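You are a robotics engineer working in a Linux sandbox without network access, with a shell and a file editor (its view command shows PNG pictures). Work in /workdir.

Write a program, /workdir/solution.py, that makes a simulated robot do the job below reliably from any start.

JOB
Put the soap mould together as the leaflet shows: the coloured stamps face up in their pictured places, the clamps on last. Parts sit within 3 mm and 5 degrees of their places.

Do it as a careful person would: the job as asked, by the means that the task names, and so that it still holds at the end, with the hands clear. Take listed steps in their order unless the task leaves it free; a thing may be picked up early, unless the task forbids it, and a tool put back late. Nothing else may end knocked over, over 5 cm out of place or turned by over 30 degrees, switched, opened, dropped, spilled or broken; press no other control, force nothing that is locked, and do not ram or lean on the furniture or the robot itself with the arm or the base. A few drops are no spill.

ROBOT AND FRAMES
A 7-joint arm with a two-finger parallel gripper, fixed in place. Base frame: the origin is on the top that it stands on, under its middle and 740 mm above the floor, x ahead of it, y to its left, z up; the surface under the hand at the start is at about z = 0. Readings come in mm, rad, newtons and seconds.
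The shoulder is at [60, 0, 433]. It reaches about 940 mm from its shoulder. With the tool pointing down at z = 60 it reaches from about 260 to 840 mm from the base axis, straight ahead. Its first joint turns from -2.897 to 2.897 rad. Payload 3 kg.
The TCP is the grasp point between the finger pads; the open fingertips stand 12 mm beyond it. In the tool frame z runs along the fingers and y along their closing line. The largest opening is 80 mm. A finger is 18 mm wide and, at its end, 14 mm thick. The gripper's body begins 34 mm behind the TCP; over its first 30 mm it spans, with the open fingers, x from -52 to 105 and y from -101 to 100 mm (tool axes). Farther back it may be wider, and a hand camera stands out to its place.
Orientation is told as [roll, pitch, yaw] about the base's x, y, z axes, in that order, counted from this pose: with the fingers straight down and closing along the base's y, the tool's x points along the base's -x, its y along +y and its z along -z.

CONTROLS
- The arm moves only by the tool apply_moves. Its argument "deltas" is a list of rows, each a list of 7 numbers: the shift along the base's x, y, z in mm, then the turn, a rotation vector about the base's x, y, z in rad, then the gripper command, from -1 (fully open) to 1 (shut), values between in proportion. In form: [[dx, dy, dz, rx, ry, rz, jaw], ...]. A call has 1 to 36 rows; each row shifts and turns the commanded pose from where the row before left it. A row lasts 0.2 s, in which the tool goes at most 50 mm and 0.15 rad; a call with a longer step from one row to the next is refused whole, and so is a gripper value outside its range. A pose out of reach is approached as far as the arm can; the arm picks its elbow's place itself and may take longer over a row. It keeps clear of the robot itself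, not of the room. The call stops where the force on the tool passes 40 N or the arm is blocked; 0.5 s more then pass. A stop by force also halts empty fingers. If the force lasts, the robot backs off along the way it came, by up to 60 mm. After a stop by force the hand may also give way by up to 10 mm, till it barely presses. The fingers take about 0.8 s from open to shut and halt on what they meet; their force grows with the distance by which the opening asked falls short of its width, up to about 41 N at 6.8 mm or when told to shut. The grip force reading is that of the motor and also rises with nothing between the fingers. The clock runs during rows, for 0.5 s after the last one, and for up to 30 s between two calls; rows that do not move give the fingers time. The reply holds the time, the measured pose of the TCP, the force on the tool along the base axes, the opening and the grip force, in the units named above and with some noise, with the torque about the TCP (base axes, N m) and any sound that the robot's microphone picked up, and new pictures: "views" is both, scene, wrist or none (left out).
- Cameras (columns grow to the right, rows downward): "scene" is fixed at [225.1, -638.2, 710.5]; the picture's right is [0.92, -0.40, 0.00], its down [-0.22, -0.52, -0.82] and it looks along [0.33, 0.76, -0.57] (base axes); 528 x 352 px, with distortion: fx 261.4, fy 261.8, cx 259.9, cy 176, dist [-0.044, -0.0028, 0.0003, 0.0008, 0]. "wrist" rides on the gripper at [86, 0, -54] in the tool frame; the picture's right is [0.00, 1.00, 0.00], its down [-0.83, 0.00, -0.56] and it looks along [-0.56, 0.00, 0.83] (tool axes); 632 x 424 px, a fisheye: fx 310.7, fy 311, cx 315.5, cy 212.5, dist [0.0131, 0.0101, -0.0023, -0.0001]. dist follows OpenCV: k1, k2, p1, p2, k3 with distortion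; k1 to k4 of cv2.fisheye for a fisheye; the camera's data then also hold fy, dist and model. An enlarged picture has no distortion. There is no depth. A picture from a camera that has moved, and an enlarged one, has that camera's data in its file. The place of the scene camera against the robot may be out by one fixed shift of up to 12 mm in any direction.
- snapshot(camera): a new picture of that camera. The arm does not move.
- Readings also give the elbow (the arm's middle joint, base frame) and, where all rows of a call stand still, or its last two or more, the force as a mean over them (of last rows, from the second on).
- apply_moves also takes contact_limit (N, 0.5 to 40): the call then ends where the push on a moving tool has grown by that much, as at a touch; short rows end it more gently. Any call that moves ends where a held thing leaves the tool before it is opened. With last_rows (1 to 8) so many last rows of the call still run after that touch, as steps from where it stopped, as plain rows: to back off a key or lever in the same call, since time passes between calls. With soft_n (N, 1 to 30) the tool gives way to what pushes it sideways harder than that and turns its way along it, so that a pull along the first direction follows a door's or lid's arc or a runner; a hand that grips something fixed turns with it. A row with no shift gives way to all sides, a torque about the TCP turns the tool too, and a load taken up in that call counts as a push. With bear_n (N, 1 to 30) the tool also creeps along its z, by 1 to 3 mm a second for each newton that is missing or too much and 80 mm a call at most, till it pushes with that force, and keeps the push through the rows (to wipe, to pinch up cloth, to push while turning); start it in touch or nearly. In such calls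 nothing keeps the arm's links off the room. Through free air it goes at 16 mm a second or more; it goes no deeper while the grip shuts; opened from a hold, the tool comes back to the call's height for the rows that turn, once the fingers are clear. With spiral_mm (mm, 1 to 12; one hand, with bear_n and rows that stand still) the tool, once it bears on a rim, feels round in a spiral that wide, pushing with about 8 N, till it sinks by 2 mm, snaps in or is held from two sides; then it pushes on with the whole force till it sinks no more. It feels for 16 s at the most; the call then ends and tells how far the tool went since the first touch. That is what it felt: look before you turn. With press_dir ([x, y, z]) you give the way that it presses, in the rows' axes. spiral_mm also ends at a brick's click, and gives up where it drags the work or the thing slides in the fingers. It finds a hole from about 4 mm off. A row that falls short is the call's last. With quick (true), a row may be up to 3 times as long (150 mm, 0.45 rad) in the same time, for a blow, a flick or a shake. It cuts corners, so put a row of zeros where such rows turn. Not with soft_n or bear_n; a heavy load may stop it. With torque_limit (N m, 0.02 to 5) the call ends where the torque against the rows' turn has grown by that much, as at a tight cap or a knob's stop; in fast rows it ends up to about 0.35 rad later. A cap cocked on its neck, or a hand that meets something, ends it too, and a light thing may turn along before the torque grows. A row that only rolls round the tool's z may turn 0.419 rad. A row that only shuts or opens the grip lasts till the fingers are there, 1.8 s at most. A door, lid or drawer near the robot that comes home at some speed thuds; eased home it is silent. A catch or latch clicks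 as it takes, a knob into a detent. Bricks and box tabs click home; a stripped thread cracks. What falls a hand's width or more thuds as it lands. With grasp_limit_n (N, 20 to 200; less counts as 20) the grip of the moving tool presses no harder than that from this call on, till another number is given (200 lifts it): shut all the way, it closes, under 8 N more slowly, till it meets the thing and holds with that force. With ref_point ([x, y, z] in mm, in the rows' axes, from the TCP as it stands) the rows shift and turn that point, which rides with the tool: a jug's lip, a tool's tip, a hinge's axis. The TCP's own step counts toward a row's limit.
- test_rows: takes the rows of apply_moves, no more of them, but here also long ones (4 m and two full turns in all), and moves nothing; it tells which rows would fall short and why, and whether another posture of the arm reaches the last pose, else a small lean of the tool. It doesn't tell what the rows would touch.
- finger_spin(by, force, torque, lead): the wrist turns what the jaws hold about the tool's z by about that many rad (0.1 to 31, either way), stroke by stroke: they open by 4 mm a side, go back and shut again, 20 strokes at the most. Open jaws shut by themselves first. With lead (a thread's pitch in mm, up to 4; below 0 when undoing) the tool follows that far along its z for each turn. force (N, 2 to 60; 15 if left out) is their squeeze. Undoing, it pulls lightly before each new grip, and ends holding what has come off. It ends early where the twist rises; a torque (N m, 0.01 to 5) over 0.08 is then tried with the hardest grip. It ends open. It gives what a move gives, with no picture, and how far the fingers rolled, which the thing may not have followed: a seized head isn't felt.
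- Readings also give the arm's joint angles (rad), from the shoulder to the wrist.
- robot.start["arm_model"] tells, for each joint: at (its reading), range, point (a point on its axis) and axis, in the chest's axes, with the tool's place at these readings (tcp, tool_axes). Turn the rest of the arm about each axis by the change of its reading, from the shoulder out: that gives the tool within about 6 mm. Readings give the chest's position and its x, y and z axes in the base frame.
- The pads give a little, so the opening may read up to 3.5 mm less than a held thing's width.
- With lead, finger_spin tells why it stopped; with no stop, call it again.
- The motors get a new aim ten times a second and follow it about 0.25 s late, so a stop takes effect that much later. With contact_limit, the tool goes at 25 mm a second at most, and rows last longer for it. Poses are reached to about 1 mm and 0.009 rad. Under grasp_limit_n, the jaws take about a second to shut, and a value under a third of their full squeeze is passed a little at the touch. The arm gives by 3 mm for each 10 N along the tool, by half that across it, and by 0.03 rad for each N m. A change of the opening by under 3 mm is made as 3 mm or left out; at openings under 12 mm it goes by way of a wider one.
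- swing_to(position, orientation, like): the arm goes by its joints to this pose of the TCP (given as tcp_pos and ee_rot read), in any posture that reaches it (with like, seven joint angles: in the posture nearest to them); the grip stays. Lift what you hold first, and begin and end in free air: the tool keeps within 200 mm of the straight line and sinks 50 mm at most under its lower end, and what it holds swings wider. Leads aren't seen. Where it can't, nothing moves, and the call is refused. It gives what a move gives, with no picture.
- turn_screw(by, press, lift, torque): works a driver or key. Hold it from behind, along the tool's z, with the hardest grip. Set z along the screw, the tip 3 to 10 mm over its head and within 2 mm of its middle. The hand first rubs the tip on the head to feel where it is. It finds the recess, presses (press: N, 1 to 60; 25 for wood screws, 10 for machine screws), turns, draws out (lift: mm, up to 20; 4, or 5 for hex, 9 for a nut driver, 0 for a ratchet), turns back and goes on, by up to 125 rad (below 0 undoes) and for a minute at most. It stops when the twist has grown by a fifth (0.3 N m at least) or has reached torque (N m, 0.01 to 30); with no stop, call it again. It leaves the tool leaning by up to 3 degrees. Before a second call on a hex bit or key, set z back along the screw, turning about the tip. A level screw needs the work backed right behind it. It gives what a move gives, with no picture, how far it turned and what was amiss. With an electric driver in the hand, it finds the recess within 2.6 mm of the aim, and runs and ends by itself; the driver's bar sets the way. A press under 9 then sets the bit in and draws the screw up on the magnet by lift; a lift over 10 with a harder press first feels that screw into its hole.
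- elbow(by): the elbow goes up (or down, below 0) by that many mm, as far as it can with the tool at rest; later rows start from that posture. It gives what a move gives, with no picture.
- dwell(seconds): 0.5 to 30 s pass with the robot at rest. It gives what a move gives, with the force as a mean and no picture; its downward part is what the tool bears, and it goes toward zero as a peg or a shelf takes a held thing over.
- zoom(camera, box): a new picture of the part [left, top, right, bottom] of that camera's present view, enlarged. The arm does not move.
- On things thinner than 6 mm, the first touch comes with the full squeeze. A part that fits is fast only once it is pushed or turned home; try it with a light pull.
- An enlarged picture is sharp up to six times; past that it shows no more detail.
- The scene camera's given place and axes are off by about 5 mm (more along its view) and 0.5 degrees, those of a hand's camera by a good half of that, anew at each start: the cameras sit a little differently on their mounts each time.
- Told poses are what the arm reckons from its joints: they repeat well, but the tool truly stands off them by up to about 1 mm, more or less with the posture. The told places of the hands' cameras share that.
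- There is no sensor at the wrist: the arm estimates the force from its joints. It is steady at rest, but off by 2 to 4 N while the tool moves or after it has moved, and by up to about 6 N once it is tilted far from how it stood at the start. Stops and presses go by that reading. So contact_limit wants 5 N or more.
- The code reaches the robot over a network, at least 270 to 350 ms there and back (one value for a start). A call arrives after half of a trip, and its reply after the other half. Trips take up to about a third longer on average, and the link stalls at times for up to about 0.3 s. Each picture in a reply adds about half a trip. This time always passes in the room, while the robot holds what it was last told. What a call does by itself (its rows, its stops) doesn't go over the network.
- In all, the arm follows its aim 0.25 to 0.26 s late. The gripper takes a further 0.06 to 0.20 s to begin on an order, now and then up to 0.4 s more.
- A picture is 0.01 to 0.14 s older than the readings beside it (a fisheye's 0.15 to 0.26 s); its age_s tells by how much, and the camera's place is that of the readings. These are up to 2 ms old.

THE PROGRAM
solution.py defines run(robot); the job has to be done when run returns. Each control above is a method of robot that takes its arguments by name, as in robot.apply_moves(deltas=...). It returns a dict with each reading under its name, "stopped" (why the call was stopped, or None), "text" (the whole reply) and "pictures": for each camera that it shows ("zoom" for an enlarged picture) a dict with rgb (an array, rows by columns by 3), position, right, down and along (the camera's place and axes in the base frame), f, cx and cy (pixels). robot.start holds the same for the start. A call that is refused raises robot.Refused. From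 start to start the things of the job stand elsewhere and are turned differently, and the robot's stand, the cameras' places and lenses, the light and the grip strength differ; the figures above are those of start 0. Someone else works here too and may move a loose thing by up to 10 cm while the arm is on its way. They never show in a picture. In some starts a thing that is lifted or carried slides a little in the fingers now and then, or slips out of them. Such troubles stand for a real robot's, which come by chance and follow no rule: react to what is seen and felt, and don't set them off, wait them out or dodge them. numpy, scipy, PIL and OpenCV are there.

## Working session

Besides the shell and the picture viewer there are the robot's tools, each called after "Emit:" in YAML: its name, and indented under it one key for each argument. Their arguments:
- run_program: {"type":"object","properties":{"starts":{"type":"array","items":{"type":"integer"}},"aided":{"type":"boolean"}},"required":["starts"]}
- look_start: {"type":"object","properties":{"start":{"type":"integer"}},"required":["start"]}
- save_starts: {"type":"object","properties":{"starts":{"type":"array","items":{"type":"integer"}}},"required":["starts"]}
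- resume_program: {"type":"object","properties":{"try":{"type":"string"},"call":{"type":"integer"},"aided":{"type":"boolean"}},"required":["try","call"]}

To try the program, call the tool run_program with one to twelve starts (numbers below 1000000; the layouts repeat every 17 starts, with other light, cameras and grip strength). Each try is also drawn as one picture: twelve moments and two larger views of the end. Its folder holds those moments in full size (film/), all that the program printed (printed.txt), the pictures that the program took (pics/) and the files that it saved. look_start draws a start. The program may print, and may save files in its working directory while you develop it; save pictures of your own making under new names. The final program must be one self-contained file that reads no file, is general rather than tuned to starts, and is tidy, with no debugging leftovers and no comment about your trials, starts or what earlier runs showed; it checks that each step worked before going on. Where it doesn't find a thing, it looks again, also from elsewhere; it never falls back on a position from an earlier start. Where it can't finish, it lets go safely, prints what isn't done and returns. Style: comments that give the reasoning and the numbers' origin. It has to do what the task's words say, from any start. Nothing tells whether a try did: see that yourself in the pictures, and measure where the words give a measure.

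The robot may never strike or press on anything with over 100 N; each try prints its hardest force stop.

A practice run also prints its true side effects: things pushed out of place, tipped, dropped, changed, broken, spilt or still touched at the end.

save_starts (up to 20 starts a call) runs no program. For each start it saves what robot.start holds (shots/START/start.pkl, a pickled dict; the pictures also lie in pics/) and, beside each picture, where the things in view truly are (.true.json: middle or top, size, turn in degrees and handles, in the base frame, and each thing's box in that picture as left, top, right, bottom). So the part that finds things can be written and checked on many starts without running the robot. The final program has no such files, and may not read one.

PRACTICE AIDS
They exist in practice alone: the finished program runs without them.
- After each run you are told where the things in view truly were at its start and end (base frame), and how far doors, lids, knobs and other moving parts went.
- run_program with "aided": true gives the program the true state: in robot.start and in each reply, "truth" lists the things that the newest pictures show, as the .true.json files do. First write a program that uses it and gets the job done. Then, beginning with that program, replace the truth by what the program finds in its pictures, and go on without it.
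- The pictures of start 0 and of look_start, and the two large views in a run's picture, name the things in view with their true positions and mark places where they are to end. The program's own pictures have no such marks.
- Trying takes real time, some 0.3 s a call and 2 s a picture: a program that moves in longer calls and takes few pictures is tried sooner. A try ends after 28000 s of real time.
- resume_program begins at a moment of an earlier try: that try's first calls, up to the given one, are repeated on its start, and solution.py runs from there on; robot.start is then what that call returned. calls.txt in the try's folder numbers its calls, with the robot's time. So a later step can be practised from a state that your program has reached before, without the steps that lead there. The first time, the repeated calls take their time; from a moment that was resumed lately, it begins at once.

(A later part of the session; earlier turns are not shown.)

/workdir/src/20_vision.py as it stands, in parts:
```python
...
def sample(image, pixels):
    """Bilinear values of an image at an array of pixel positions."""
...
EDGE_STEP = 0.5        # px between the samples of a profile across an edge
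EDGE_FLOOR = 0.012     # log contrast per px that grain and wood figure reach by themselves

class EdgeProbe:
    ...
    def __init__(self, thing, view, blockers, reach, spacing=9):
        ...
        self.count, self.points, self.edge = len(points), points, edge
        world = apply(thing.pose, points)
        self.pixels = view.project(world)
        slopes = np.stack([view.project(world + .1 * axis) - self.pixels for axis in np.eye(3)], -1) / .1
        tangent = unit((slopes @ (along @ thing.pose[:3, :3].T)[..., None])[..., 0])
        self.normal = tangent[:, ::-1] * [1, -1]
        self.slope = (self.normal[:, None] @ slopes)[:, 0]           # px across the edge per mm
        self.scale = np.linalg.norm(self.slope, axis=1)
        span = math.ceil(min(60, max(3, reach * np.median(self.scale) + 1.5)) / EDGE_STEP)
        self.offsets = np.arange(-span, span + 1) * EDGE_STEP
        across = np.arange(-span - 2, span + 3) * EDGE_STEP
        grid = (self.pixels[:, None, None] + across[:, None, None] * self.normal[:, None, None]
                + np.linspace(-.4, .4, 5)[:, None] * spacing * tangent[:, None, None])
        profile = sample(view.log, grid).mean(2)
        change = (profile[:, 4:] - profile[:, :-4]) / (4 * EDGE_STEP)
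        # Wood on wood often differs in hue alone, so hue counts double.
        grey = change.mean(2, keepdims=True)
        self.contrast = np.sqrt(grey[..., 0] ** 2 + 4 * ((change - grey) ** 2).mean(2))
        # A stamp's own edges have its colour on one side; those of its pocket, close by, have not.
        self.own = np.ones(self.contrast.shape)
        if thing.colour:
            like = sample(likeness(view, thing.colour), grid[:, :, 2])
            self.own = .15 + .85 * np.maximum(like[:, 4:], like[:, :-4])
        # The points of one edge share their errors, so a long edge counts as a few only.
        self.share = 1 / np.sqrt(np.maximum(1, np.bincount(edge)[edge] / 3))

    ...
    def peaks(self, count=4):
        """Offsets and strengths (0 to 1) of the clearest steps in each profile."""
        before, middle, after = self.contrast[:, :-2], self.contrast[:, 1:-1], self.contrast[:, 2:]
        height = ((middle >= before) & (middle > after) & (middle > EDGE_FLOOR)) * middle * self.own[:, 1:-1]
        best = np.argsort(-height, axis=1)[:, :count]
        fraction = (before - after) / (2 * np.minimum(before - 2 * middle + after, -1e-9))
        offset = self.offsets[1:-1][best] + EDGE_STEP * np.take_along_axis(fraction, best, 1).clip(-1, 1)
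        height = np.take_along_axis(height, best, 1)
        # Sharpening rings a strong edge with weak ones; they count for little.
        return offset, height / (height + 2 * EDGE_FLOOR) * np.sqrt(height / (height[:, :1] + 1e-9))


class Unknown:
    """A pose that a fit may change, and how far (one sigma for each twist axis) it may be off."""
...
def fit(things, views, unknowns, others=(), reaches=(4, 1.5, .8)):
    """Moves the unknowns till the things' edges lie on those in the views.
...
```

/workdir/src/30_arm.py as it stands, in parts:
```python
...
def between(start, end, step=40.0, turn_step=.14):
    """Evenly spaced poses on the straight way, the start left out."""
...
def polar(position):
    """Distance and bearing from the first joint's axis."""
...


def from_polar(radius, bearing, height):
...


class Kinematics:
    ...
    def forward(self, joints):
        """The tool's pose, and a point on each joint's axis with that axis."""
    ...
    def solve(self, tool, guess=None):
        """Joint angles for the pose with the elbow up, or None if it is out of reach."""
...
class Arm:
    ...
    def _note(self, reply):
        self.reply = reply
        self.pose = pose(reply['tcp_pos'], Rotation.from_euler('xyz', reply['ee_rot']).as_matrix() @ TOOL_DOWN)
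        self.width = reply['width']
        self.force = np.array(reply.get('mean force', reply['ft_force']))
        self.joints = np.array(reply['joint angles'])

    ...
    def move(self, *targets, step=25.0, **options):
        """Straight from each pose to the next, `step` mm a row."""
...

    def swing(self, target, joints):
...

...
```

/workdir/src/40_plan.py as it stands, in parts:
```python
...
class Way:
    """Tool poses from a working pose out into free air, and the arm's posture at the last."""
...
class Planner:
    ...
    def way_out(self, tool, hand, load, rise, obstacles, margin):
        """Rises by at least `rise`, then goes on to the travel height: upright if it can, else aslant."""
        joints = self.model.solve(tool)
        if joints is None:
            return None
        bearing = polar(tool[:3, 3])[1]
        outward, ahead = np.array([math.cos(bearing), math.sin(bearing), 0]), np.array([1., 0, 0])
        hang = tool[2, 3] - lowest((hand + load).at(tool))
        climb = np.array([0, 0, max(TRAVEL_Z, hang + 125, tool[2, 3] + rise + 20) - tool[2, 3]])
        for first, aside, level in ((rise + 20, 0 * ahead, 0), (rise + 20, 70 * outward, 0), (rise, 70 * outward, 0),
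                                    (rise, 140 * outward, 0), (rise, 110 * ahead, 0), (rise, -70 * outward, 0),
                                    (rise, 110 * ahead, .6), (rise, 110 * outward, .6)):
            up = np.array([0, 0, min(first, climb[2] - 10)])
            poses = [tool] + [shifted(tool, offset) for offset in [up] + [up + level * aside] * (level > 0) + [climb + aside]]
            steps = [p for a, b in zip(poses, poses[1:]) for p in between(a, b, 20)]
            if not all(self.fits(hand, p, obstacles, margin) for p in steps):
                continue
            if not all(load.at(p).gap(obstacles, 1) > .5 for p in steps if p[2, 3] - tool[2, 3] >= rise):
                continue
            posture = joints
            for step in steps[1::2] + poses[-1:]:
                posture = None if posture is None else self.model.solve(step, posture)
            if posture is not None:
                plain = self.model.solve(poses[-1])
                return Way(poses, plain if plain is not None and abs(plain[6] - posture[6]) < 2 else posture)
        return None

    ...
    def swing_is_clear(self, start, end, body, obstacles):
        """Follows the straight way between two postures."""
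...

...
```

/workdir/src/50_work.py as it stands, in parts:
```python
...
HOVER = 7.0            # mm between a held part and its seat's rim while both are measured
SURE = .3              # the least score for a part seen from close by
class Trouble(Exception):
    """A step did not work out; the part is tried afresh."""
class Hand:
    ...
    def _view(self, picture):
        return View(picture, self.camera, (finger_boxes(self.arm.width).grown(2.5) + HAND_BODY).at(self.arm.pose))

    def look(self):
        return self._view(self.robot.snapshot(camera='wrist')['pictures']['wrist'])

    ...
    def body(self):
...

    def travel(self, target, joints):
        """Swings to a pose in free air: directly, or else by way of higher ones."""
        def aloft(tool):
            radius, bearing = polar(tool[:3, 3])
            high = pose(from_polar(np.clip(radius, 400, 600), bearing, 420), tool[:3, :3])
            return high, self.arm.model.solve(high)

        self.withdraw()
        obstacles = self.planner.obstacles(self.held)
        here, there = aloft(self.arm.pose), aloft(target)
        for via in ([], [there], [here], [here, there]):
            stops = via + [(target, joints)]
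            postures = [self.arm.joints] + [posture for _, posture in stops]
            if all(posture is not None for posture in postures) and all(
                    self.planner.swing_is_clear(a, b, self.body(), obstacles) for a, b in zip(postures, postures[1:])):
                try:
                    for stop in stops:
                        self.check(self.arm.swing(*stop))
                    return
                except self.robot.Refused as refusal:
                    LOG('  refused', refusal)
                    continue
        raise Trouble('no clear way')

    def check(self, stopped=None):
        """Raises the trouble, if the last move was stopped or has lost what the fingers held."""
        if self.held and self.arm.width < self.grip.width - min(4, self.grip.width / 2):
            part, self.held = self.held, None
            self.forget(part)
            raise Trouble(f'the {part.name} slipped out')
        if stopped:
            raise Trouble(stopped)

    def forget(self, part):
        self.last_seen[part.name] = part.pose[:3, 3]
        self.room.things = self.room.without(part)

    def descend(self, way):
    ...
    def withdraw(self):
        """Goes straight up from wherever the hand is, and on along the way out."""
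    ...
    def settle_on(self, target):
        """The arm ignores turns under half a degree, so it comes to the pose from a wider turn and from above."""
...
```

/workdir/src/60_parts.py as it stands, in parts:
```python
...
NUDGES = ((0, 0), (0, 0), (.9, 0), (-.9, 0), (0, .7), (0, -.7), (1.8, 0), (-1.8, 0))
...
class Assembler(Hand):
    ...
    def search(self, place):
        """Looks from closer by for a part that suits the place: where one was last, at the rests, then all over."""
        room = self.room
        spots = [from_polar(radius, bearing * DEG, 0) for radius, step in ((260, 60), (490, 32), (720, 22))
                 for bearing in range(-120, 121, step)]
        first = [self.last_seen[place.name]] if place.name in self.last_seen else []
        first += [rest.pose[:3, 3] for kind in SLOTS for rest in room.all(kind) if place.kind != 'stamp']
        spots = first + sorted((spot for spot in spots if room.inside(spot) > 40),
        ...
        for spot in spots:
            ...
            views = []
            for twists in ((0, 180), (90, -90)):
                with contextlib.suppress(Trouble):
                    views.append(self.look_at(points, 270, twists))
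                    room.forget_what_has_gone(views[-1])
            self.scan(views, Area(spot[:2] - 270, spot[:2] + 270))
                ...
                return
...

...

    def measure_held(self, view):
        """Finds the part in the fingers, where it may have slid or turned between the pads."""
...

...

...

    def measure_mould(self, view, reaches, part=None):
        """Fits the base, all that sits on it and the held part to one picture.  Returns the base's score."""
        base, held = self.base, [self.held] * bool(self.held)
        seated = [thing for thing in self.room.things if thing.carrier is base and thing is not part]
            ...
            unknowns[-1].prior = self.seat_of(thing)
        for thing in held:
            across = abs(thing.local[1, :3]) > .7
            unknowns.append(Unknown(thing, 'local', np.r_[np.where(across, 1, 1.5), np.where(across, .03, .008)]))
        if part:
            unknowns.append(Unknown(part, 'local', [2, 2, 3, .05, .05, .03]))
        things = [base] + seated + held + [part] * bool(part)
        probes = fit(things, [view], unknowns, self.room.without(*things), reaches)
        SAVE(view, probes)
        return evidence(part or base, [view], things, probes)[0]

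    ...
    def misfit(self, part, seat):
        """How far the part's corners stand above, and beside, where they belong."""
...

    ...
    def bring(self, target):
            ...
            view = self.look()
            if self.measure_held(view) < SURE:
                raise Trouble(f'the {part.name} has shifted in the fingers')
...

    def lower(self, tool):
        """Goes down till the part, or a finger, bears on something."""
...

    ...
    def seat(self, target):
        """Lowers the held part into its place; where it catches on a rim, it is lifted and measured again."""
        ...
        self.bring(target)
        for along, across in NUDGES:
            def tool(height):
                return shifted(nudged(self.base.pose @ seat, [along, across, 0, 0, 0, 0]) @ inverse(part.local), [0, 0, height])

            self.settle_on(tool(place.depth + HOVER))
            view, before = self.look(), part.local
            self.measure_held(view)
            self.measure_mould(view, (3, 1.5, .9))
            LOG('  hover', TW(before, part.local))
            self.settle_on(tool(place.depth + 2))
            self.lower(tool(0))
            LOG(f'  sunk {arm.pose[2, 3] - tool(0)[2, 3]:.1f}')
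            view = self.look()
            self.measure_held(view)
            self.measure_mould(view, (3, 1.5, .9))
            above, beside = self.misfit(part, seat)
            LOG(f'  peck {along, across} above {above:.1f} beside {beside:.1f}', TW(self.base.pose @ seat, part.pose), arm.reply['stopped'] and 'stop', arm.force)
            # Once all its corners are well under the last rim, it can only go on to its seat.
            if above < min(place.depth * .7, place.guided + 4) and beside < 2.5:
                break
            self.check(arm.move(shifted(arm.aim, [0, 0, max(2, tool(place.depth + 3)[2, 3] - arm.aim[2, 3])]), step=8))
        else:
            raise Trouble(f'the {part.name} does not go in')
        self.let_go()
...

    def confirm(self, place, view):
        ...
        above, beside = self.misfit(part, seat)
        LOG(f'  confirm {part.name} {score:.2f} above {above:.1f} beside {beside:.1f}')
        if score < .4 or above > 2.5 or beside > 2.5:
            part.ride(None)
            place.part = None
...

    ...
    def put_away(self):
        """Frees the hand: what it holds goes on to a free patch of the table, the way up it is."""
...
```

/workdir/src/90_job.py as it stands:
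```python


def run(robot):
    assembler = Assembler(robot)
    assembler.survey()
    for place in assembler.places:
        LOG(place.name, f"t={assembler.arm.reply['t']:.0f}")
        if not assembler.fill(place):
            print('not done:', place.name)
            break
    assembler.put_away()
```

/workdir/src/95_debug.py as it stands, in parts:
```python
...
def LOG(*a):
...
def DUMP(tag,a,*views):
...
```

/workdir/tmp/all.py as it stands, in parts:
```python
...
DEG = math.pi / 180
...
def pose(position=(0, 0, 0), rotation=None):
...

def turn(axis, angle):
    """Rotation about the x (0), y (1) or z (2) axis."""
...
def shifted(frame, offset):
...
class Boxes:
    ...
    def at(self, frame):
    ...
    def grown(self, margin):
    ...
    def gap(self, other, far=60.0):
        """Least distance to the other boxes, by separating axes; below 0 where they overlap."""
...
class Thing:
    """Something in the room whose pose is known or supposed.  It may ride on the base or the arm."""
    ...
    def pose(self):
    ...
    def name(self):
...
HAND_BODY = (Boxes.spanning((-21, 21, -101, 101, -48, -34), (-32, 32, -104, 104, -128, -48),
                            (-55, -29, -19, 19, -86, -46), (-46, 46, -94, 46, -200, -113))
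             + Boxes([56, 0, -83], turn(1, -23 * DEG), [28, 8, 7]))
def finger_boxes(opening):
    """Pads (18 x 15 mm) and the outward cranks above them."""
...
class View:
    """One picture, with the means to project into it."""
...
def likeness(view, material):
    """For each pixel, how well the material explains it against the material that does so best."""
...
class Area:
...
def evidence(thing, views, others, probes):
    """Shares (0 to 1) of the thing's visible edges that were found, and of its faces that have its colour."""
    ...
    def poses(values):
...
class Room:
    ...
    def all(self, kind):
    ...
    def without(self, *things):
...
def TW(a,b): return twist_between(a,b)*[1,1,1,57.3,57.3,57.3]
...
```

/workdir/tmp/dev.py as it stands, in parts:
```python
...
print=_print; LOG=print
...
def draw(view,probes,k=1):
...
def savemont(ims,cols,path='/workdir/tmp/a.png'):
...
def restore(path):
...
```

```bash
cd /workdir
python - <<'E'
p='/workdir/src/20_vision.py'; s=open(p).read()
a=s.index("        span = math.ceil(min(60"); b=s.index("        # Wood on wood often differs")
s=s[:a]+"""        # From close by a rounded edge is many pixels wide, so it is sampled more coarsely.
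        self.step = EDGE_STEP * np.clip(self.scale / 3, 1, 4)[:, None]
        span = math.ceil(np.clip(np.median((reach * self.scale + 1.5) / self.step[:, 0]), 6, 120))
        self.offsets = np.arange(-span, span + 1) * self.step
        across = np.arange(-span - 3, span + 4) * self.step
        grid = (self.pixels[:, None, None] + across[:, :, None, None] * self.normal[:, None, None]
                + np.linspace(-.4, .4, 5)[:, None] * spacing * tangent[:, None, None])
        profile = sample(view.log, grid).mean(2)
        profile = (profile[:, :-2] + 2 * profile[:, 1:-1] + profile[:, 2:]) / 4
        change = (profile[:, 4:] - profile[:, :-4]) / (4 * EDGE_STEP)
"""+s[b:]
s=s.replace("like = sample(likeness(view, thing.colour), grid[:, :, 2])","like = sample(likeness(view, thing.colour), grid[:, 1:-1, 2])")
s=s.replace("offset = self.offsets[1:-1][best] + EDGE_STEP * np.take_along_axis(fraction, best, 1).clip(-1, 1)","offset = np.take_along_axis(self.offsets[:, 1:-1] + self.step * fraction.clip(-1, 1), best, 1)")
s=s.replace("EDGE_FLOOR = 0.012     # log contrast per px","EDGE_FLOOR = 0.011     # log contrast per px")
open(p,'w').write(s)
E
cat > tmp/t2.py <<'E'
exec(open('/workdir/tmp/dev.py').read())
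ims=[]
for f in sys.argv[1:]:
    a,(v,)=restore('runs/'+f); h=a.held; others=a.room.without(h)
    v.screen=(finger_boxes(a.arm.width+3)+HAND_BODY).at(a.arm.pose)
    across=abs(h.local[1,:3])>.7; sigma=np.r_[np.where(across,.7,1.5),np.where(across,.02,.008)]
    out=[]
    for d in ((0,0,0),(1,0,0),(-1,0,0),(0,1,0),(0,0,1)):
        t=Thing(h.kind,a.arm.pose@pose((d[0],0,d[1]),turn(1,d[2]*DEG))@h.local,h.colour)
        pr=fit([t],[v],[Unknown(t,'local',sigma)],others,(2,1)); e=evidence(t,[v],others,pr)
        print(f,d,np.round(e,2),TW(h.pose,t.pose))
        if d==(0,0,0): ims.append(draw(v,pr,1.25))
savemont(ims,2)
E
python tmp/t2.py 019_start57/d{57,62,68} 019_start60/d4
```

```text
019_start57/d57 (0, 0, 0) [0.82 0.23] [ 0.2  -0.68 -0.26  0.16  0.38 -0.01]
019_start57/d57 (1, 0, 0) [0.83 0.22] [-0.07 -0.52 -0.3   0.55  0.27  0.01]
019_start57/d57 (-1, 0, 0) [0.81 0.22] [-0.08 -0.51 -0.3   0.56  0.27  0.01]
019_start57/d57 (0, 1, 0) [0.83 0.24] [-0.12 -0.49 -0.31  0.62  0.26  0.01]
019_start57/d57 (0, 0, 1) [0.82 0.21] [ 0.29 -0.73 -0.25  0.04  0.38 -0.02]
019_start57/d62 (0, 0, 0) [0.83 0.69] [-0.07  0.51  0.37 -0.09 -0.01  0.16]
019_start57/d62 (1, 0, 0) [0.83 0.69] [-0.08  0.51  0.37 -0.09  0.    0.16]
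019_start57/d62 (-1, 0, 0) [0.83 0.69] [-0.05  0.51  0.39 -0.1  -0.03  0.17]
019_start57/d62 (0, 1, 0) [0.83 0.69] [-0.07  0.51  0.35 -0.09  0.    0.16]
019_start57/d62 (0, 0, 1) [0.83 0.69] [-0.09  0.51  0.36 -0.09  0.03  0.16]
019_start57/d68 (0, 0, 0) [0.87 0.26] [-0.34  0.2   0.32  0.23  0.11  0.05]
019_start57/d68 (1, 0, 0) [0.87 0.26] [-0.35  0.19  0.32  0.22  0.11  0.05]
019_start57/d68 (-1, 0, 0) [0.87 0.26] [-0.34  0.19  0.32  0.23  0.11  0.05]
019_start57/d68 (0, 1, 0) [0.87 0.26] [-0.34  0.2   0.31  0.23  0.11  0.05]
019_start57/d68 (0, 0, 1) [0.87 0.26] [-0.34  0.19  0.31  0.23  0.12  0.05]
019_start60/d4 (0, 0, 0) [0.82 1.  ] [-0.18  0.45 -0.48 -0.31  0.42 -0.13]
019_start60/d4 (1, 0, 0) [0.82 1.  ] [-0.17  0.45 -0.46 -0.31  0.41 -0.13]
019_start60/d4 (-1, 0, 0) [0.81 1.  ] [-0.2   0.45  0.   -0.25 -1.11 -0.14]
019_start60/d4 (0, 1, 0) [0.82 1.  ] [-0.19  0.45 -0.51 -0.31  0.44 -0.13]
019_start60/d4 (0, 0, 1) [0.82 1.  ] [-0.16  0.45 -0.44 -0.31  0.34 -0.13]
```

View /workdir/tmp/a.png

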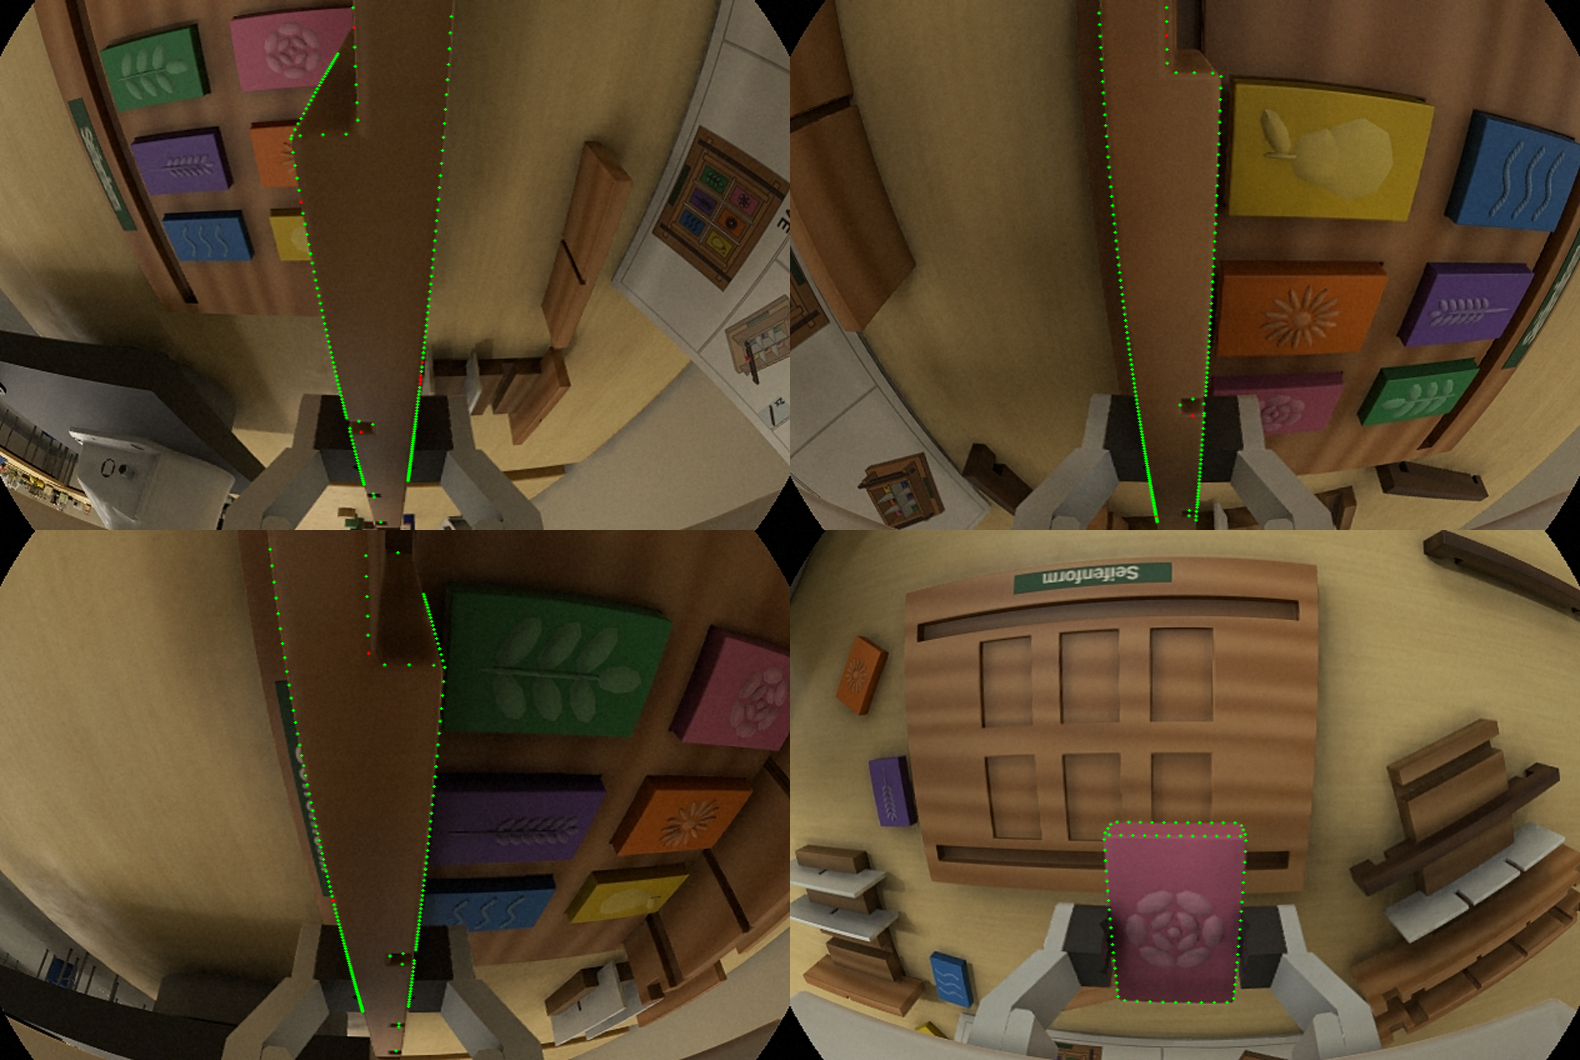

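```bash
cd /workdir
python - <<'E'
p='/workdir/src/60_parts.py'; s=open(p).read()
a=s.index("    def measure_held(self, view):"); b=s.index("    def measure_mould(")
s=s[:a]+'''    def measure_held(self, view, doubt=False):
        """Finds the part in the fingers, where it may have slid or turned between the pads.

        Only its edges count, since its colour is lost in the hand's shadow.
        """
        held, others = self.held, self.room.without(self.held)
        across = abs(held.local[1, :3]) > .7

        def trial(shift, sink, pivot, reach):
            thing = Thing(held.kind, self.arm.pose @ pose((shift, 0, sink), turn(1, pivot * DEG)) @ held.local, held.colour)
            unknown = Unknown(thing, 'local', np.r_[np.where(across, .7, reach * .6), np.where(across, reach / 100, .008)])
            probes = fit([thing], [view], [unknown], others, [r for r in (5, 2, 1) if r <= reach])
            return evidence(thing, [view], others, probes)[0], thing

        DUMP('held', self, view)
        score, best = trial(0, 0, 0, 2)
        LOG(f'  held {score:.2f}', TW(held.pose, best.pose))
        if doubt or score < .72:
            # Another hold has to explain the picture clearly better to be believed.
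            for shift, sink, pivot in itertools.product((0, -7, 7, -15, 15), (0, 6), (0, -8, 8, -20, 20)):
                other, thing = trial(shift, sink, pivot, 5)
                if other - .04 > score:
                    score, best = other - .04, thing
            LOG(f'  held again {score:.2f}', TW(held.pose, best.pose))
        held.pose = best.pose
        TRUE(self, held)
        return score

'''+s[b:]
s=s.replace("if self.measure_held(view) < SURE:","if self.measure_held(view) < .45:")
a=s.index("        for thing in held:\n"); b=s.index("        if part:\n            unknowns.append(Unknown(part")
s=s[:a]+s[b:]
s=s.replace('''"""Fits the base, all that sits on it and the held part to one picture.  Returns the base's score."""
        base, held = self.base, [self.held] * bool(self.held)''','''"""Fits the base and all that sits on it to one picture.  Returns the score of the base, or of the part in doubt."""
        base = self.base''')
s=s.replace("things = [base] + seated + held + [part] * bool(part)","things = [base] + seated + [part] * bool(part)")
s=s.replace("return evidence(part or base, [view], things, probes)[0]","return evidence(part or base, [view], self.room.things, probes)[0]")
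a=s.index("            self.settle_on(tool(place.depth + HOVER))"); b=s.index("            self.check(arm.move(shifted(arm.aim, [0, 0, max(2, tool(")
s=s[:a]+'''            self.settle_on(tool(place.depth + HOVER))
            view = self.look()
            self.measure_held(view, doubt=attempt > 0)
            before = self.base.pose
            score = self.measure_mould(view, (3, 1.5, .9))
            LOG(f'  hover {score:.2f}', TW(before, self.base.pose))
            self.settle_on(tool(place.depth + 4))
            self.lower(tool(0))
            short = arm.pose[2, 3] - tool(0)[2, 3]
            view = self.look()
            self.measure_held(view)
            self.measure_mould(view, (3, 1.5, .9))
            above, beside = self.misfit(part, seat)
            LOG(f'  peck {along, across} short {short:.1f} above {above:.1f} beside {beside:.1f}', TW(self.base.pose @ seat, part.pose), arm.reply['stopped'] and 'stop', arm.force)
            # Once it is well under the last rim, it can only go on to its seat.
            limit = min(place.depth * .6, place.guided + 4)
            if min(above, short + .6) < limit and above < limit + 3 and beside < 3:
                break
'''+s[b:]
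s=s.replace("        for along, across in NUDGES:\n","        for attempt, (along, across) in enumerate(NUDGES):\n")
s=s.replace("if score < .4 or above > 2.5 or beside > 2.5:","if score < .4 or above > min(2.5, place.depth * .7) or beside > 2.5:")
s=s.replace("""        LOG(f'  confirm {part.name} {score:.2f} above {above:.1f} beside {beside:.1f}')
""","""        LOG(f'  confirm {part.name} {score:.2f} above {above:.1f} beside {beside:.1f}')
        TRUE(self, part)
""")
open(p,'w').write(s)

p='/workdir/src/50_work.py'; s=open(p).read()
s=s.replace("""        return View(picture, self.camera, (finger_boxes(self.arm.width).grown(2.5) + HAND_BODY).at(self.arm.pose))
""","""        # The fingers are drawn a little large, but not towards each other, where a held part's edges are.
        return View(picture, self.camera, (finger_boxes(self.arm.width + 7).grown(2) + HAND_BODY).at(self.arm.pose))
""")
a=s.index("    def travel(self"); b=s.index("    def check(self")
s=s[:a]+'''    def travel(self, target, joints):
        """Swings to a pose in free air: directly, or else by way of higher ones."""
        arm = self.arm

        def aloft(tool):
            radius, bearing = polar(tool[:3, 3])
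            high = pose(from_polar(np.clip(radius, 400, 600), bearing, 420), tool[:3, :3])
            return high, arm.model.solve(high)

        self.withdraw()
        obstacles = self.planner.obstacles(self.held)
        for _ in range(2):
            here, there = aloft(arm.pose), aloft(target)
            halfway = aloft(arm.model.forward((arm.joints + joints) / 2)[0])
            for via in ([], [halfway], [there], [here], [here, halfway, there]):
                stops = via + [(target, joints)]
                postures = [arm.joints] + [posture for _, posture in stops]
                if all(posture is not None for posture in postures) and all(
                        self.planner.swing_is_clear(a, b, self.body(), obstacles) for a, b in zip(postures, postures[1:])):
                    try:
                        for stop in stops:
                            self.check(arm.swing(*stop))
                        return
                    except self.robot.Refused:
                        LOG('  refused', arm.joints, stop[1], arm.pose[:3, 3], stop[0][:3, 3])
            # The robot does not swing out of a cramped posture, but it does go up and out in a straight line.
            up = shifted(arm.aim, [0, 0, max(0, 300 - arm.aim[2, 3])])
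            out = pose([*aloft(up)[0][:2, 3], up[2, 3]], up[:3, :3])
            for path in ([up, out], [out]):
                steps = [step for a, b in zip([arm.aim] + path, path) for step in between(a, b, 20)]
                if all(self.body().at(step).gap(obstacles, 6) > 5 for step in steps):
                    arm.move(*path)
                    self.check()
                    break
        raise Trouble('no clear way')

'''+s[b:]
open(p,'w').write(s)

p='/workdir/src/40_plan.py'; s=open(p).read()
s=s.replace("""            if posture is not None:
                plain = self.model.solve(poses[-1])
                return Way(poses, plain if plain is not None and abs(plain[6] - posture[6]) < 2 else posture)
""","""            # The robot swings only to and from postures with the elbow well up.
            plain = None if posture is None else self.model.solve(poses[-1])
            if plain is not None and abs(plain[2]) < .4:
                return Way(poses, plain)
""")
open(p,'w').write(s)

p='/workdir/src/30_arm.py'; s=open(p).read()
s=s.replace("""        self.reply = reply
""","""        self.reply = reply
        NOTE(reply)
""")
open(p,'w').write(s)
p='/workdir/src/50_work.py'; s=open(p).read()
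s=s.replace("        return self._view(self.robot.snapshot(camera='wrist')['pictures']['wrist'])","        return self._view(NOTE(self.robot.snapshot(camera='wrist'))['pictures']['wrist'])")
open(p,'w').write(s)
p='/workdir/src/90_job.py'; s=open(p).read()
s=s.replace("    assembler.put_away()\n","    with contextlib.suppress(Trouble):\n        assembler.put_away()\n")
open(p,'w').write(s)
E
cat >> src/95_debug.py <<'E'
_T=[None]
def NOTE(r):
    if r.get('truth') and r.get('pictures'): _T[0]=r['truth']
    if 'thud' in r.get('text','') or r.get('sound'): LOG('  SOUND',r.get('sound'),r['t'])
    return r
def TRUE(a,part):
    c=[t for t in _T[0] or [] if part.name.split()[0] in t['name'].replace('mould ','').replace('dark ','') or part.kind in t['name'] and not part.colour]
    if c:
        t=min(c,key=lambda t:np.linalg.norm(t['centre']-part.pose[:3,3])); d=(t['centre']-part.pose[:3,3])@part.pose[:3,:3]
        LOG('    true-est',d,f"tilt {t.get('tilt',0)} est {np.degrees(np.arccos(min(1,abs(part.pose[2,2])))):.1f}")
E
sed -i 's/^SAVE=lambda.*/SAVE=DUMP=TRUE=lambda *a,**k:None/' tmp/dev.py
./build.sh && python -c "import solution" && tmp/par.sh tmp/pl.py 17 19 23 26
```

```text
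0 2s max 0 
2 1s max 0 
6 2s max 0 
9 1s max 1 yellow stamp:11:40/0/6
```

Emit:
run_program:
  starts: [53,51,57,60]
  aided: true

```text
start 53: the program ran to its end; ended at 626 s after 357 calls; force stops 0; side effects: none; picture: runs/020_start53/film.png
truly, at the start (base frame, mm): pink soap stamp middle [544.0, -109.0, 6.0], turned 136.0 degrees; orange soap stamp middle [213.0, 45.0, 6.0], turned -164.0 degrees; yellow soap stamp middle [251.0, -49.0, 6.0], turned -2.0 degrees; green soap stamp middle [280.0, -192.0, 6.0], turned 48.0 degrees; purple soap stamp middle [259.0, -367.0, 6.0], turned -166.0 degrees; blue soap stamp middle [197.0, -147.0, 6.0], turned -147.0 degrees; dark mould clamp middle [648.0, 232.0, 20.0], turned -144.0 degrees; dark mould clamp middle [676.0, 193.0, 20.0], turned -144.0 degrees; long divider middle [705.0, 155.0, 29.0], turned -144.0 degrees; mould side middle [733.0, 116.0, 33.0], turned -144.0 degrees; mould side middle [762.0, 78.0, 33.0], turned 36.0 degrees; short divider middle [329.0, -237.0, 29.0], turned -135.0 degrees; short divider middle [359.0, -267.0, 29.0], turned -135.0 degrees; mould end middle [398.0, -154.0, 23.0], turned -41.0 degrees; mould end middle [472.0, -436.0, 23.0], turned -31.0 degrees; soap mould base middle [449.0, 46.0, 12.0], turned -135.0 degrees
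truly, at the end (base frame, mm): pink soap stamp middle [518.0, 57.0, 26.0], turned 45.0 degrees; orange soap stamp middle [478.0, 18.0, 26.0], turned 45.0 degrees; yellow soap stamp middle [439.0, -22.0, 26.0], turned -135.0 degrees; green soap stamp middle [464.0, 110.0, 26.0], turned -135.0 degrees; purple soap stamp middle [424.0, 71.0, 26.0], turned -135.0 degrees; blue soap stamp middle [385.0, 31.0, 26.0], turned -135.0 degrees; dark mould clamp middle [648.0, 232.0, 20.0], turned -143.0 degrees; dark mould clamp middle [676.0, 194.0, 20.0], turned -143.0 degrees; long divider middle [705.0, 155.0, 29.0], turned -144.0 degrees; mould side middle [733.0, 116.0, 33.0], turned -144.0 degrees; mould side middle [508.0, -13.0, 43.0], turned 45.0 degrees; short divider middle [329.0, -237.0, 29.0], turned -135.0 degrees; short divider middle [359.0, -267.0, 29.0], turned -135.0 degrees; mould end middle [398.0, -154.0, 23.0], turned -41.0 degrees; mould end middle [472.0, -436.0, 23.0], turned -31.0 degrees; leaflet middle [728.0, -172.0, 133.0], turned -137.0 degrees
pink stamp: the pink stamp slipped out
green stamp: the green stamp slipped out
side: the side is not where it was
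side: the side slipped out
side: the side is not where it was
side: the side is not where it was
side: the side is not where it was
side: the side is not where it was
not done: side

start 51: the program ran to its end; ended at 698 s after 351 calls; force stops 0; side effects: none; picture: runs/020_start51/film.png
truly, at the start (base frame, mm): pink soap stamp middle [484.0, 113.0, 6.0], turned 141.0 degrees; orange soap stamp middle [264.0, 9.0, 6.0], turned 97.0 degrees; yellow soap stamp middle [331.0, -27.0, 6.0], turned -4.0 degrees; green soap stamp middle [196.0, -200.0, 6.0], turned -67.0 degrees; purple soap stamp middle [671.0, -72.0, 6.0], turned 134.0 degrees; blue soap stamp middle [378.0, -266.0, 6.0], turned -57.0 degrees; dark mould clamp middle [183.0, 459.0, 14.0], turned 78.0 degrees; dark mould clamp middle [526.0, 484.0, 14.0], turned 86.0 degrees; long divider middle [372.0, 534.0, 29.0], turned -82.0 degrees; mould side middle [419.0, 540.0, 33.0], turned -82.0 degrees; mould side middle [467.0, 547.0, 33.0], turned 98.0 degrees; short divider middle [395.0, -93.0, 29.0], turned -101.0 degrees; short divider middle [436.0, -100.0, 29.0], turned -101.0 degrees; mould end middle [478.0, -108.0, 29.0], turned -101.0 degrees; mould end middle [519.0, -116.0, 29.0], turned -101.0 degrees; soap mould base middle [285.0, 200.0, 12.0], turned -90.0 degrees
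truly, at the end (base frame, mm): pink soap stamp middle [326.0, 256.0, 26.0], turned 90.0 degrees; orange soap stamp middle [326.0, 200.0, 26.0], turned 90.0 degrees; yellow soap stamp middle [337.0, 143.0, 28.0], turned -92.0 degrees; green soap stamp middle [196.0, -200.0, 6.0], turned -67.0 degrees; purple soap stamp middle [671.0, -72.0, 6.0], turned 134.0 degrees; blue soap stamp middle [378.0, -266.0, 6.0], turned -57.0 degrees; dark mould clamp middle [183.0, 459.0, 14.0], turned 78.0 degrees; dark mould clamp middle [526.0, 484.0, 14.0], turned 86.0 degrees; long divider middle [372.0, 534.0, 29.0], turned -82.0 degrees; mould side middle [419.0, 540.0, 33.0], turned -82.0 degrees; mould side middle [467.0, 547.0, 33.0], turned 98.0 degrees; short divider middle [395.0, -93.0, 29.0], turned -101.0 degrees; short divider middle [436.0, -100.0, 29.0], turned -101.0 degrees; mould end middle [478.0, -108.0, 29.0], turned -101.0 degrees; mould end middle [519.0, -116.0, 29.0], turned -101.0 degrees
yellow stamp: the yellow stamp slipped out
yellow stamp: no yellow stamp is to be seen
yellow stamp: no yellow stamp is to be seen
yellow stamp: no yellow stamp is to be seen
not done: yellow stamp

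start 57: the program ran to its end; ended at 135 s after 73 calls; force stops 0; side effects: none; picture: runs/020_start57/film.png
truly, at the start (base frame, mm): pink soap stamp middle [586.0, 86.0, 6.0], turned -14.0 degrees; orange soap stamp middle [204.0, 147.0, 6.0], turned -80.0 degrees; yellow soap stamp middle [240.0, 28.0, 6.0], turned 83.0 degrees; green soap stamp middle [263.0, -116.0, 6.0], turned 132.0 degrees; purple soap stamp middle [255.0, 89.0, 6.0], turned -86.0 degrees; blue soap stamp middle [386.0, 205.0, 6.0], turned -23.0 degrees; dark mould clamp middle [73.0, 585.0, 14.0], turned -31.0 degrees; dark mould clamp middle [445.0, 610.0, 14.0], turned 101.0 degrees; long divider middle [266.0, 656.0, 29.0], turned -74.0 degrees; mould side middle [312.0, 669.0, 33.0], turned -74.0 degrees; mould side middle [358.0, 682.0, 33.0], turned 106.0 degrees; short divider middle [352.0, 61.0, 29.0], turned -92.0 degrees; short divider middle [394.0, 59.0, 29.0], turned -92.0 degrees; mould end middle [450.0, 272.0, 23.0], turned 94.0 degrees; mould end middle [478.0, 56.0, 29.0], turned -92.0 degrees; slotted rest middle [415.0, 59.0, 10.0], turned -92.0 degrees
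truly, at the end (base frame, mm): pink soap stamp middle [276.0, 406.0, 26.0], turned 90.0 degrees; orange soap stamp middle [125.0, 128.0, 6.0], turned -80.0 degrees; yellow soap stamp middle [240.0, 28.0, 6.0], turned 83.0 degrees; green soap stamp middle [263.0, -116.0, 6.0], turned 132.0 degrees; purple soap stamp middle [255.0, 89.0, 6.0], turned -86.0 degrees; blue soap stamp middle [386.0, 205.0, 6.0], turned -23.0 degrees; dark mould clamp middle [73.0, 585.0, 14.0], turned -31.0 degrees; dark mould clamp middle [445.0, 610.0, 14.0], turned 101.0 degrees; long divider middle [266.0, 656.0, 29.0], turned -74.0 degrees; mould side middle [312.0, 669.0, 33.0], turned -74.0 degrees; mould side middle [358.0, 682.0, 33.0], turned 106.0 degrees; short divider middle [352.0, 61.0, 29.0], turned -92.0 degrees; short divider middle [394.0, 59.0, 29.0], turned -92.0 degrees; mould end middle [450.0, 272.0, 23.0], turned 94.0 degrees; mould end middle [478.0, 56.0, 29.0], turned -92.0 degrees; soap mould base middle [235.0, 350.0, 12.0], turned -90.0 degrees
orange stamp: the orange stamp is not under the hand
orange stamp: the orange stamp is not where it was
orange stamp: there is no way to take the orange stamp
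orange stamp: there is no way to take the orange stamp
not done: orange stamp

start 60: the program ran to its end; ended at 351 s after 208 calls; force stops 0; side effects: none; picture: runs/020_start60/film.png
truly, at the start (base frame, mm): pink soap stamp middle [238.0, -127.0, 6.0], turned -153.0 degrees; orange soap stamp middle [263.0, 12.0, 6.0], turned -167.0 degrees; yellow soap stamp middle [527.0, -283.0, 6.0], turned -101.0 degrees; green soap stamp middle [188.0, -187.0, 6.0], turned -82.0 degrees; purple soap stamp middle [350.0, -39.0, 6.0], turned -132.0 degrees; blue soap stamp middle [492.0, -161.0, 6.0], turned 37.0 degrees; dark mould clamp middle [588.0, 461.0, 14.0], turned -137.0 degrees; dark mould clamp middle [689.0, 270.0, 20.0], turned -110.0 degrees; long divider middle [734.0, 254.0, 29.0], turned -110.0 degrees; mould side middle [779.0, 237.0, 33.0], turned -110.0 degrees; mould side middle [824.0, 221.0, 33.0], turned 70.0 degrees; short divider middle [329.0, -166.0, 29.0], turned -135.0 degrees; short divider middle [359.0, -196.0, 29.0], turned -135.0 degrees; mould end middle [584.0, 2.0, 23.0], turned 68.0 degrees; mould end middle [418.0, -255.0, 29.0], turned -135.0 degrees; soap mould base middle [449.0, 117.0, 12.0], turned -135.0 degrees
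truly, at the end (base frame, mm): pink soap stamp middle [518.0, 127.0, 26.0], turned -135.0 degrees; orange soap stamp middle [478.0, 88.0, 26.0], turned 45.0 degrees; yellow soap stamp middle [438.0, 48.0, 26.0], turned -135.0 degrees; green soap stamp middle [464.0, 181.0, 26.0], turned -135.0 degrees; purple soap stamp middle [424.0, 142.0, 26.0], turned -135.0 degrees; blue soap stamp middle [443.0, -169.0, 6.0], turned 67.0 degrees; dark mould clamp middle [588.0, 461.0, 14.0], turned -137.0 degrees; dark mould clamp middle [689.0, 270.0, 20.0], turned -110.0 degrees; long divider middle [734.0, 254.0, 29.0], turned -110.0 degrees; mould side middle [779.0, 237.0, 33.0], turned -110.0 degrees; mould side middle [824.0, 221.0, 33.0], turned 70.0 degrees; short divider middle [329.0, -166.0, 29.0], turned -135.0 degrees; short divider middle [359.0, -196.0, 29.0], turned -135.0 degrees; mould end middle [584.0, 2.0, 23.0], turned 68.0 degrees; mould end middle [418.0, -255.0, 29.0], turned -135.0 degrees; slotted rest middle [373.0, -211.0, 10.0], turned -135.0 degrees
blue stamp: the blue stamp slipped out
blue stamp: there is no way to take the blue stamp
blue stamp: there is no way to take the blue stamp
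blue stamp: there is no way to take the blue stamp
not done: blue stamp
```

```bash
cd /workdir; for s in 53 51 60; do echo == $s; grep -B7 -A3 'slipped' runs/020_start$s/log.txt | grep -v -e 'width' | cut -c1-130; done; grep -h refused runs/020*/log.txt | head
```

```text
== 53
[d1]  scan: missing ['short divider']
pink stamp t=48
[d2]  inspect pink stamp 0.83 [ 0.8  0.6  1.2 -0.1  0.5 -0.1]
  plan 3.9 seat [ 0.   0.  11.5] lean 1 bite 6
[d3]  near 0.82 [ 0.  -0.3 -0.  -0.  -0.2 -0. ]
  SOUND None 79.9
!! pink stamp: the pink stamp slipped out
[d4]  scan: missing []
[d5]  inspect pink stamp 0.86 [ 0.3 -0.4 -0.4 -0.3 -0.8  0.1]
  plan 3.9 seat [ 0.   0.  11.5] lean 0 bite 6
--
[d28][m12]  confirm yellow stamp 0.84 above 0.0 beside 0.9
    true-est [-0.1 -0.5 -0.3] tilt 0 est 0.5
green stamp t=265
[d29]  inspect green stamp 0.87 [ 0.8 -1.  -0.5  0.   0.4 -0.3]
  plan 3.9 seat [ 0.   0.  12.5] lean 0 bite 5
[d30]  near 0.66 [ 0.6  0.9 -0.1  0.1 -0.2  0. ]
!! green stamp: the green stamp slipped out
[d31]  scan: missing []
[d32]  inspect green stamp 0.87 [ 0.1 -0.2  1.5 -0.5 -0.4  0.3]
  plan 3.5 seat [ 0.   0.  11.5] lean 0 bite 6
--
side t=420
[d52]  inspect end 0.42 [ 47.6   1.5   8.  178.6   0.5  -6.6]
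!! side: the side is not where it was
[d53]  inspect side 0.68 [ 0.4  1.6  0.5  0.2 -0.   0.1]
  plan 1.3 seat [ 0.  0. 25.] lean 1 bite 14
[d54]  near 0.72 [-0.7  0.1  0.6  0.   0.5 -0. ]
!! side: the side slipped out
[d55]  scan: missing ['side']
[d56]  inspect side 0.66 [ 0.3 -0.5 -0.3 -0.4  0.4  0.1]
  plan 1.8 seat [20.  0. 25.] lean 1 bite 14
== 51
[d17]  inspect yellow stamp 0.86 [ 1.2  0.1  2.1  0.7 -0.3  0. ]
  plan 4.9 seat [ 0.   0.  11.5] lean 0 bite 6
[d18]  near 0.84 [-0.8  1.1 -0.4 -0.3  0.   0.1]
[d19]  held 0.80 [-0.3 -0.2  0.4  1.4 -0.  -0.3]
    true-est [ 0.8 -0.7  0.4] tilt 0 est 1.5
[m9]  base 0.67 [ 0.2 -0.1 -0.   0.   0.  -0.3]
!! yellow stamp: the yellow stamp slipped out
[d20]  scan: missing ['yellow']
[d21]  scan: missing ['yellow']
[d22]  scan: missing ['yellow']
== 60
[d37][m20]  confirm purple stamp 0.87 above -0.0 beside 0.8
    true-est [ 0.1  0.2 -0.4] tilt 0 est 0.6
blue stamp t=311
[d38]  inspect blue stamp 0.92 [-0.2 -1.1  1.2 -0.1 -0.1  0.5]
  plan 5.5 table [20.   0.  12.5] lean 0 bite 5
[d39]  near 0.77 [ 0.6  0.9 -0.5 -0.2 -0.2 -0. ]
!! blue stamp: the blue stamp slipped out
[d40]  scan: missing []
[d41]  inspect blue stamp 0.92 [-0.5 -0.2 -0.4  0.4  0.1  0.1]
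!! blue stamp: there is no way to take the blue stamp
  refused [ 2.1  0.3 -0.1  2.3 -0.6  0.7 -0.8] [-2.1  0.1  0.   2.7  0.   0.8 -0. ] [-111.7  462.2  194.1] [ -97.5 -272.8  194.5]
  refused [ 2.1  0.1 -0.1  2.3 -0.5  0.9 -1. ] [-2.1  0.1  0.   2.7  0.   0.8 -0. ] [-112.1  461.7  299.4] [ -97.5 -272.8  194.5]
  refused [ 2.1  0.1 -0.1  2.3 -0.5  0.9 -1. ] [-1.7 -0.1 -0.1  3.  -0.8  0.6 -0.5] [-112.1  461.8  299.5] [ -22.3 -252.7  194.5]
  refused [ 2.1  0.3 -0.1  2.3 -0.6  0.7 -0.8] [-2.1  0.1  0.   2.7  0.   0.8 -0. ] [-112.   462.5  194.7] [ -97.5 -272.8  194.5]
  refused [ 2.1  0.3 -0.1  2.3 -0.6  0.7 -0.8] [ 2.2 -0.1 -0.1  2.2 -0.5  1.2 -1.1] [-112.   462.5  194.7] [-112.   462.5  420. ]
  refused [ 2.1  0.1 -0.1  2.3 -0.5  0.9 -1. ] [-2.1  0.1  0.   2.7  0.   0.8 -0. ] [-111.6  462.1  300.2] [ -97.5 -272.8  194.5]
  refused [ 2.1  0.1 -0.1  2.3 -0.5  0.9 -1. ] [ 2.2 -0.1 -0.1  2.2 -0.5  1.2 -1.1] [-111.6  462.1  300.2] [-111.6  462.1  420. ]
  refused [ 2.1  0.1 -0.1  2.3 -0.5  0.9 -1. ] [-1.7 -0.1 -0.1  3.  -0.8  0.6 -0.5] [-111.6  462.1  300.1] [ -22.3 -252.7  194.5]
  refused [ 2.1  0.3 -0.1  2.3 -0.6  0.7 -0.8] [-2.1  0.1  0.   2.7  0.   0.8 -0. ] [-111.6  462.3  194.8] [ -97.5 -272.8  194.5]
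  refused [ 2.1  0.3 -0.1  2.3 -0.6  0.7 -0.8] [ 2.2 -0.1 -0.1  2.2 -0.5  1.2 -1.1] [-111.6  462.3  194.8] [-111.6  462.3  420. ]
```

```bash
cd /workdir && cat runs/020_start*/log.txt | grep -B2 -E 'true-est' | grep -E -B2 'true-est \[ ?-?([2-9]|[0-9][0-9])|true-est \[[^]]* -?([2-9]|[0-9][0-9])\.|tilt ([3-9]|[0-9][0-9])' | cut -c1-120 | head -70; sed -n '/^side/,$p' runs/020_start53/log.txt | cut -c1-130 | grep -v -e true-est
```

```text
  width 55.3
[d22]  held 0.87 [ 1.7  0.  -2.  -3.8  0.3  0.2]
    true-est [-0.6  0.4  0.3] tilt 3 est 4.2
--
[d58]  held 0.61 [ 4.6  0.2 -5.5 -0.  -2.5 -0.2]
  held again 0.70 [ 1.5  0.1 -8.7 -0.1 -2.3 -0.3]
    true-est [ 0.4 -0.4  1. ] tilt 4 est 2.0
--
  width 54.9
[d19]  held 0.84 [-0.6  0.2 -0.5 -1.3  0.3  0.3]
    true-est [-0.7  1.   1.3] tilt 5 est 1.2
side t=420
[d52]  inspect end 0.42 [ 47.6   1.5   8.  178.6   0.5  -6.6]
!! side: the side is not where it was
[d53]  inspect side 0.68 [ 0.4  1.6  0.5  0.2 -0.   0.1]
  plan 1.3 seat [ 0.  0. 25.] lean 1 bite 14
[d54]  near 0.72 [-0.7  0.1  0.6  0.   0.5 -0. ]
  width 11.8
!! side: the side slipped out
[d55]  scan: missing ['side']
[d56]  inspect side 0.66 [ 0.3 -0.5 -0.3 -0.4  0.4  0.1]
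  plan 1.8 seat [20.  0. 25.] lean 1 bite 14
[d57]  near 0.81 [-1.2  0.5  1.3  0.2  0.6 -0. ]
  width 11.8
[d58]  held 0.61 [ 4.6  0.2 -5.5 -0.  -2.5 -0.2]
  held again 0.70 [ 1.5  0.1 -8.7 -0.1 -2.3 -0.3]
[m27]  base 0.76 [-0.8 -0.6 -0.1  0.  -0.   0.1]
[d59]  held 0.63 [-0.8  0.4  0.6  0.   0.5  0.2]
  held again 0.75 [ 0.1  0.3  2.3  0.1 -1.8  0.2]
[m28]  hover 0.78 [ 0.2 -0.   0.  -0.1  0.  -0.1]
[d60]  held 0.78 [ 0.1  0.3  0.9  0.1 -1.  -0. ]
[m29]  peck (0, 0) short 4.0 above 6.9 beside 1.6 [-1.  -0.3  4.4  0.2 -1.1 -0. ] stop [ 1.  -1.5  0.7]
[d61]  held 0.77 [-0.2 -0.1 -0.6  0.1  0.   0.1]
  held again 0.77 [-0.2 -0.1 -0.6  0.1  0.   0.1]
[m30]  hover 0.77 [ 0.1 -0.  -0.4 -0.1  0.  -0. ]
[d62]  held 0.80 [ 0.5 -0.1 -0.1  0.2 -1.1 -0.1]
[m31]  peck (0, 0) short 5.3 above 7.9 beside 1.1 [ 0.3  0.3  5.2  0.1 -1.2  0.1] stop [-1.6 -2.1  1.3]
[d63]  held 0.84 [ 0.2  0.1  0.2  0.1 -0.4  0.1]
  held again 0.84 [ 0.2  0.1  0.2  0.1 -0.4  0.1]
[m32]  hover 0.79 [-0.  -0.1  0.2 -0.  -0.   0. ]
[d64]  held 0.78 [ 0.5  0.   0.   0.2 -2.   0. ]
[m33]  peck (0.9, 0) short 5.7 above 10.1 beside 3.8 [ 2.8 -0.1  5.8  0.1 -1.9 -0.2] stop [ 1.6 -0.4 -0.1]
[d65]  held 0.81 [ 0.3 -0.  -0.1  0.1 -0.2  0.1]
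  held again 0.81 [ 0.3 -0.  -0.1  0.1 -0.2  0.1]
[m34]  hover 0.74 [0.1 0.  0.3 0.  0.  0. ]
[d66]  held 0.81 [-0.2  0.   0.1  0.1  0.2 -0. ]
[m35]  peck (-0.9, 0) short 1.3 above 1.9 beside 0.9 [-0.8  0.2  1.3  0.3  0.2 -0. ] stop [ 0.8 -2.   1.3]
[d67][m36]  confirm side 0.74 above 2.4 beside 2.1
side t=520
[d68]  scan: missing ['side']
[d69]  scan: missing ['side']
[d70]  scan: missing ['side']
[d71]  scan: missing []
[d72]  inspect end 0.04 [-46.2   9.9  -1.2  -1.9 179.6   1.2]
[d73]  scan: missing ['side']
!! side: the side is not where it was
[d74]  scan: missing ['side']
[d75]  scan: missing []
[d76]  inspect side 0.02 [ -11.     5.3    7.3   -0.7 -179.    13.4]
[d77]  scan: missing ['side']
!! side: the side is not where it was
[d78]  scan: missing ['side']
[d79]  scan: missing ['side']
[d80]  scan: missing ['side']
[d81]  scan: missing ['side']
[d82]  scan: missing ['side']
[d83]  scan: missing []
[d84]  inspect end 0.17 [ 5.3  1.7 -4.3  1.6  2.1 -3.1]
[d85]  scan: missing ['short divider']
!! side: the side is not where it was
[d86]  inspect side 0.00 [-11.8  -0.5   0.4   3.4   4.7  -0.6]
[d87]  scan: missing ['side']
!! side: the side is not where it was
!! not done: side
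```

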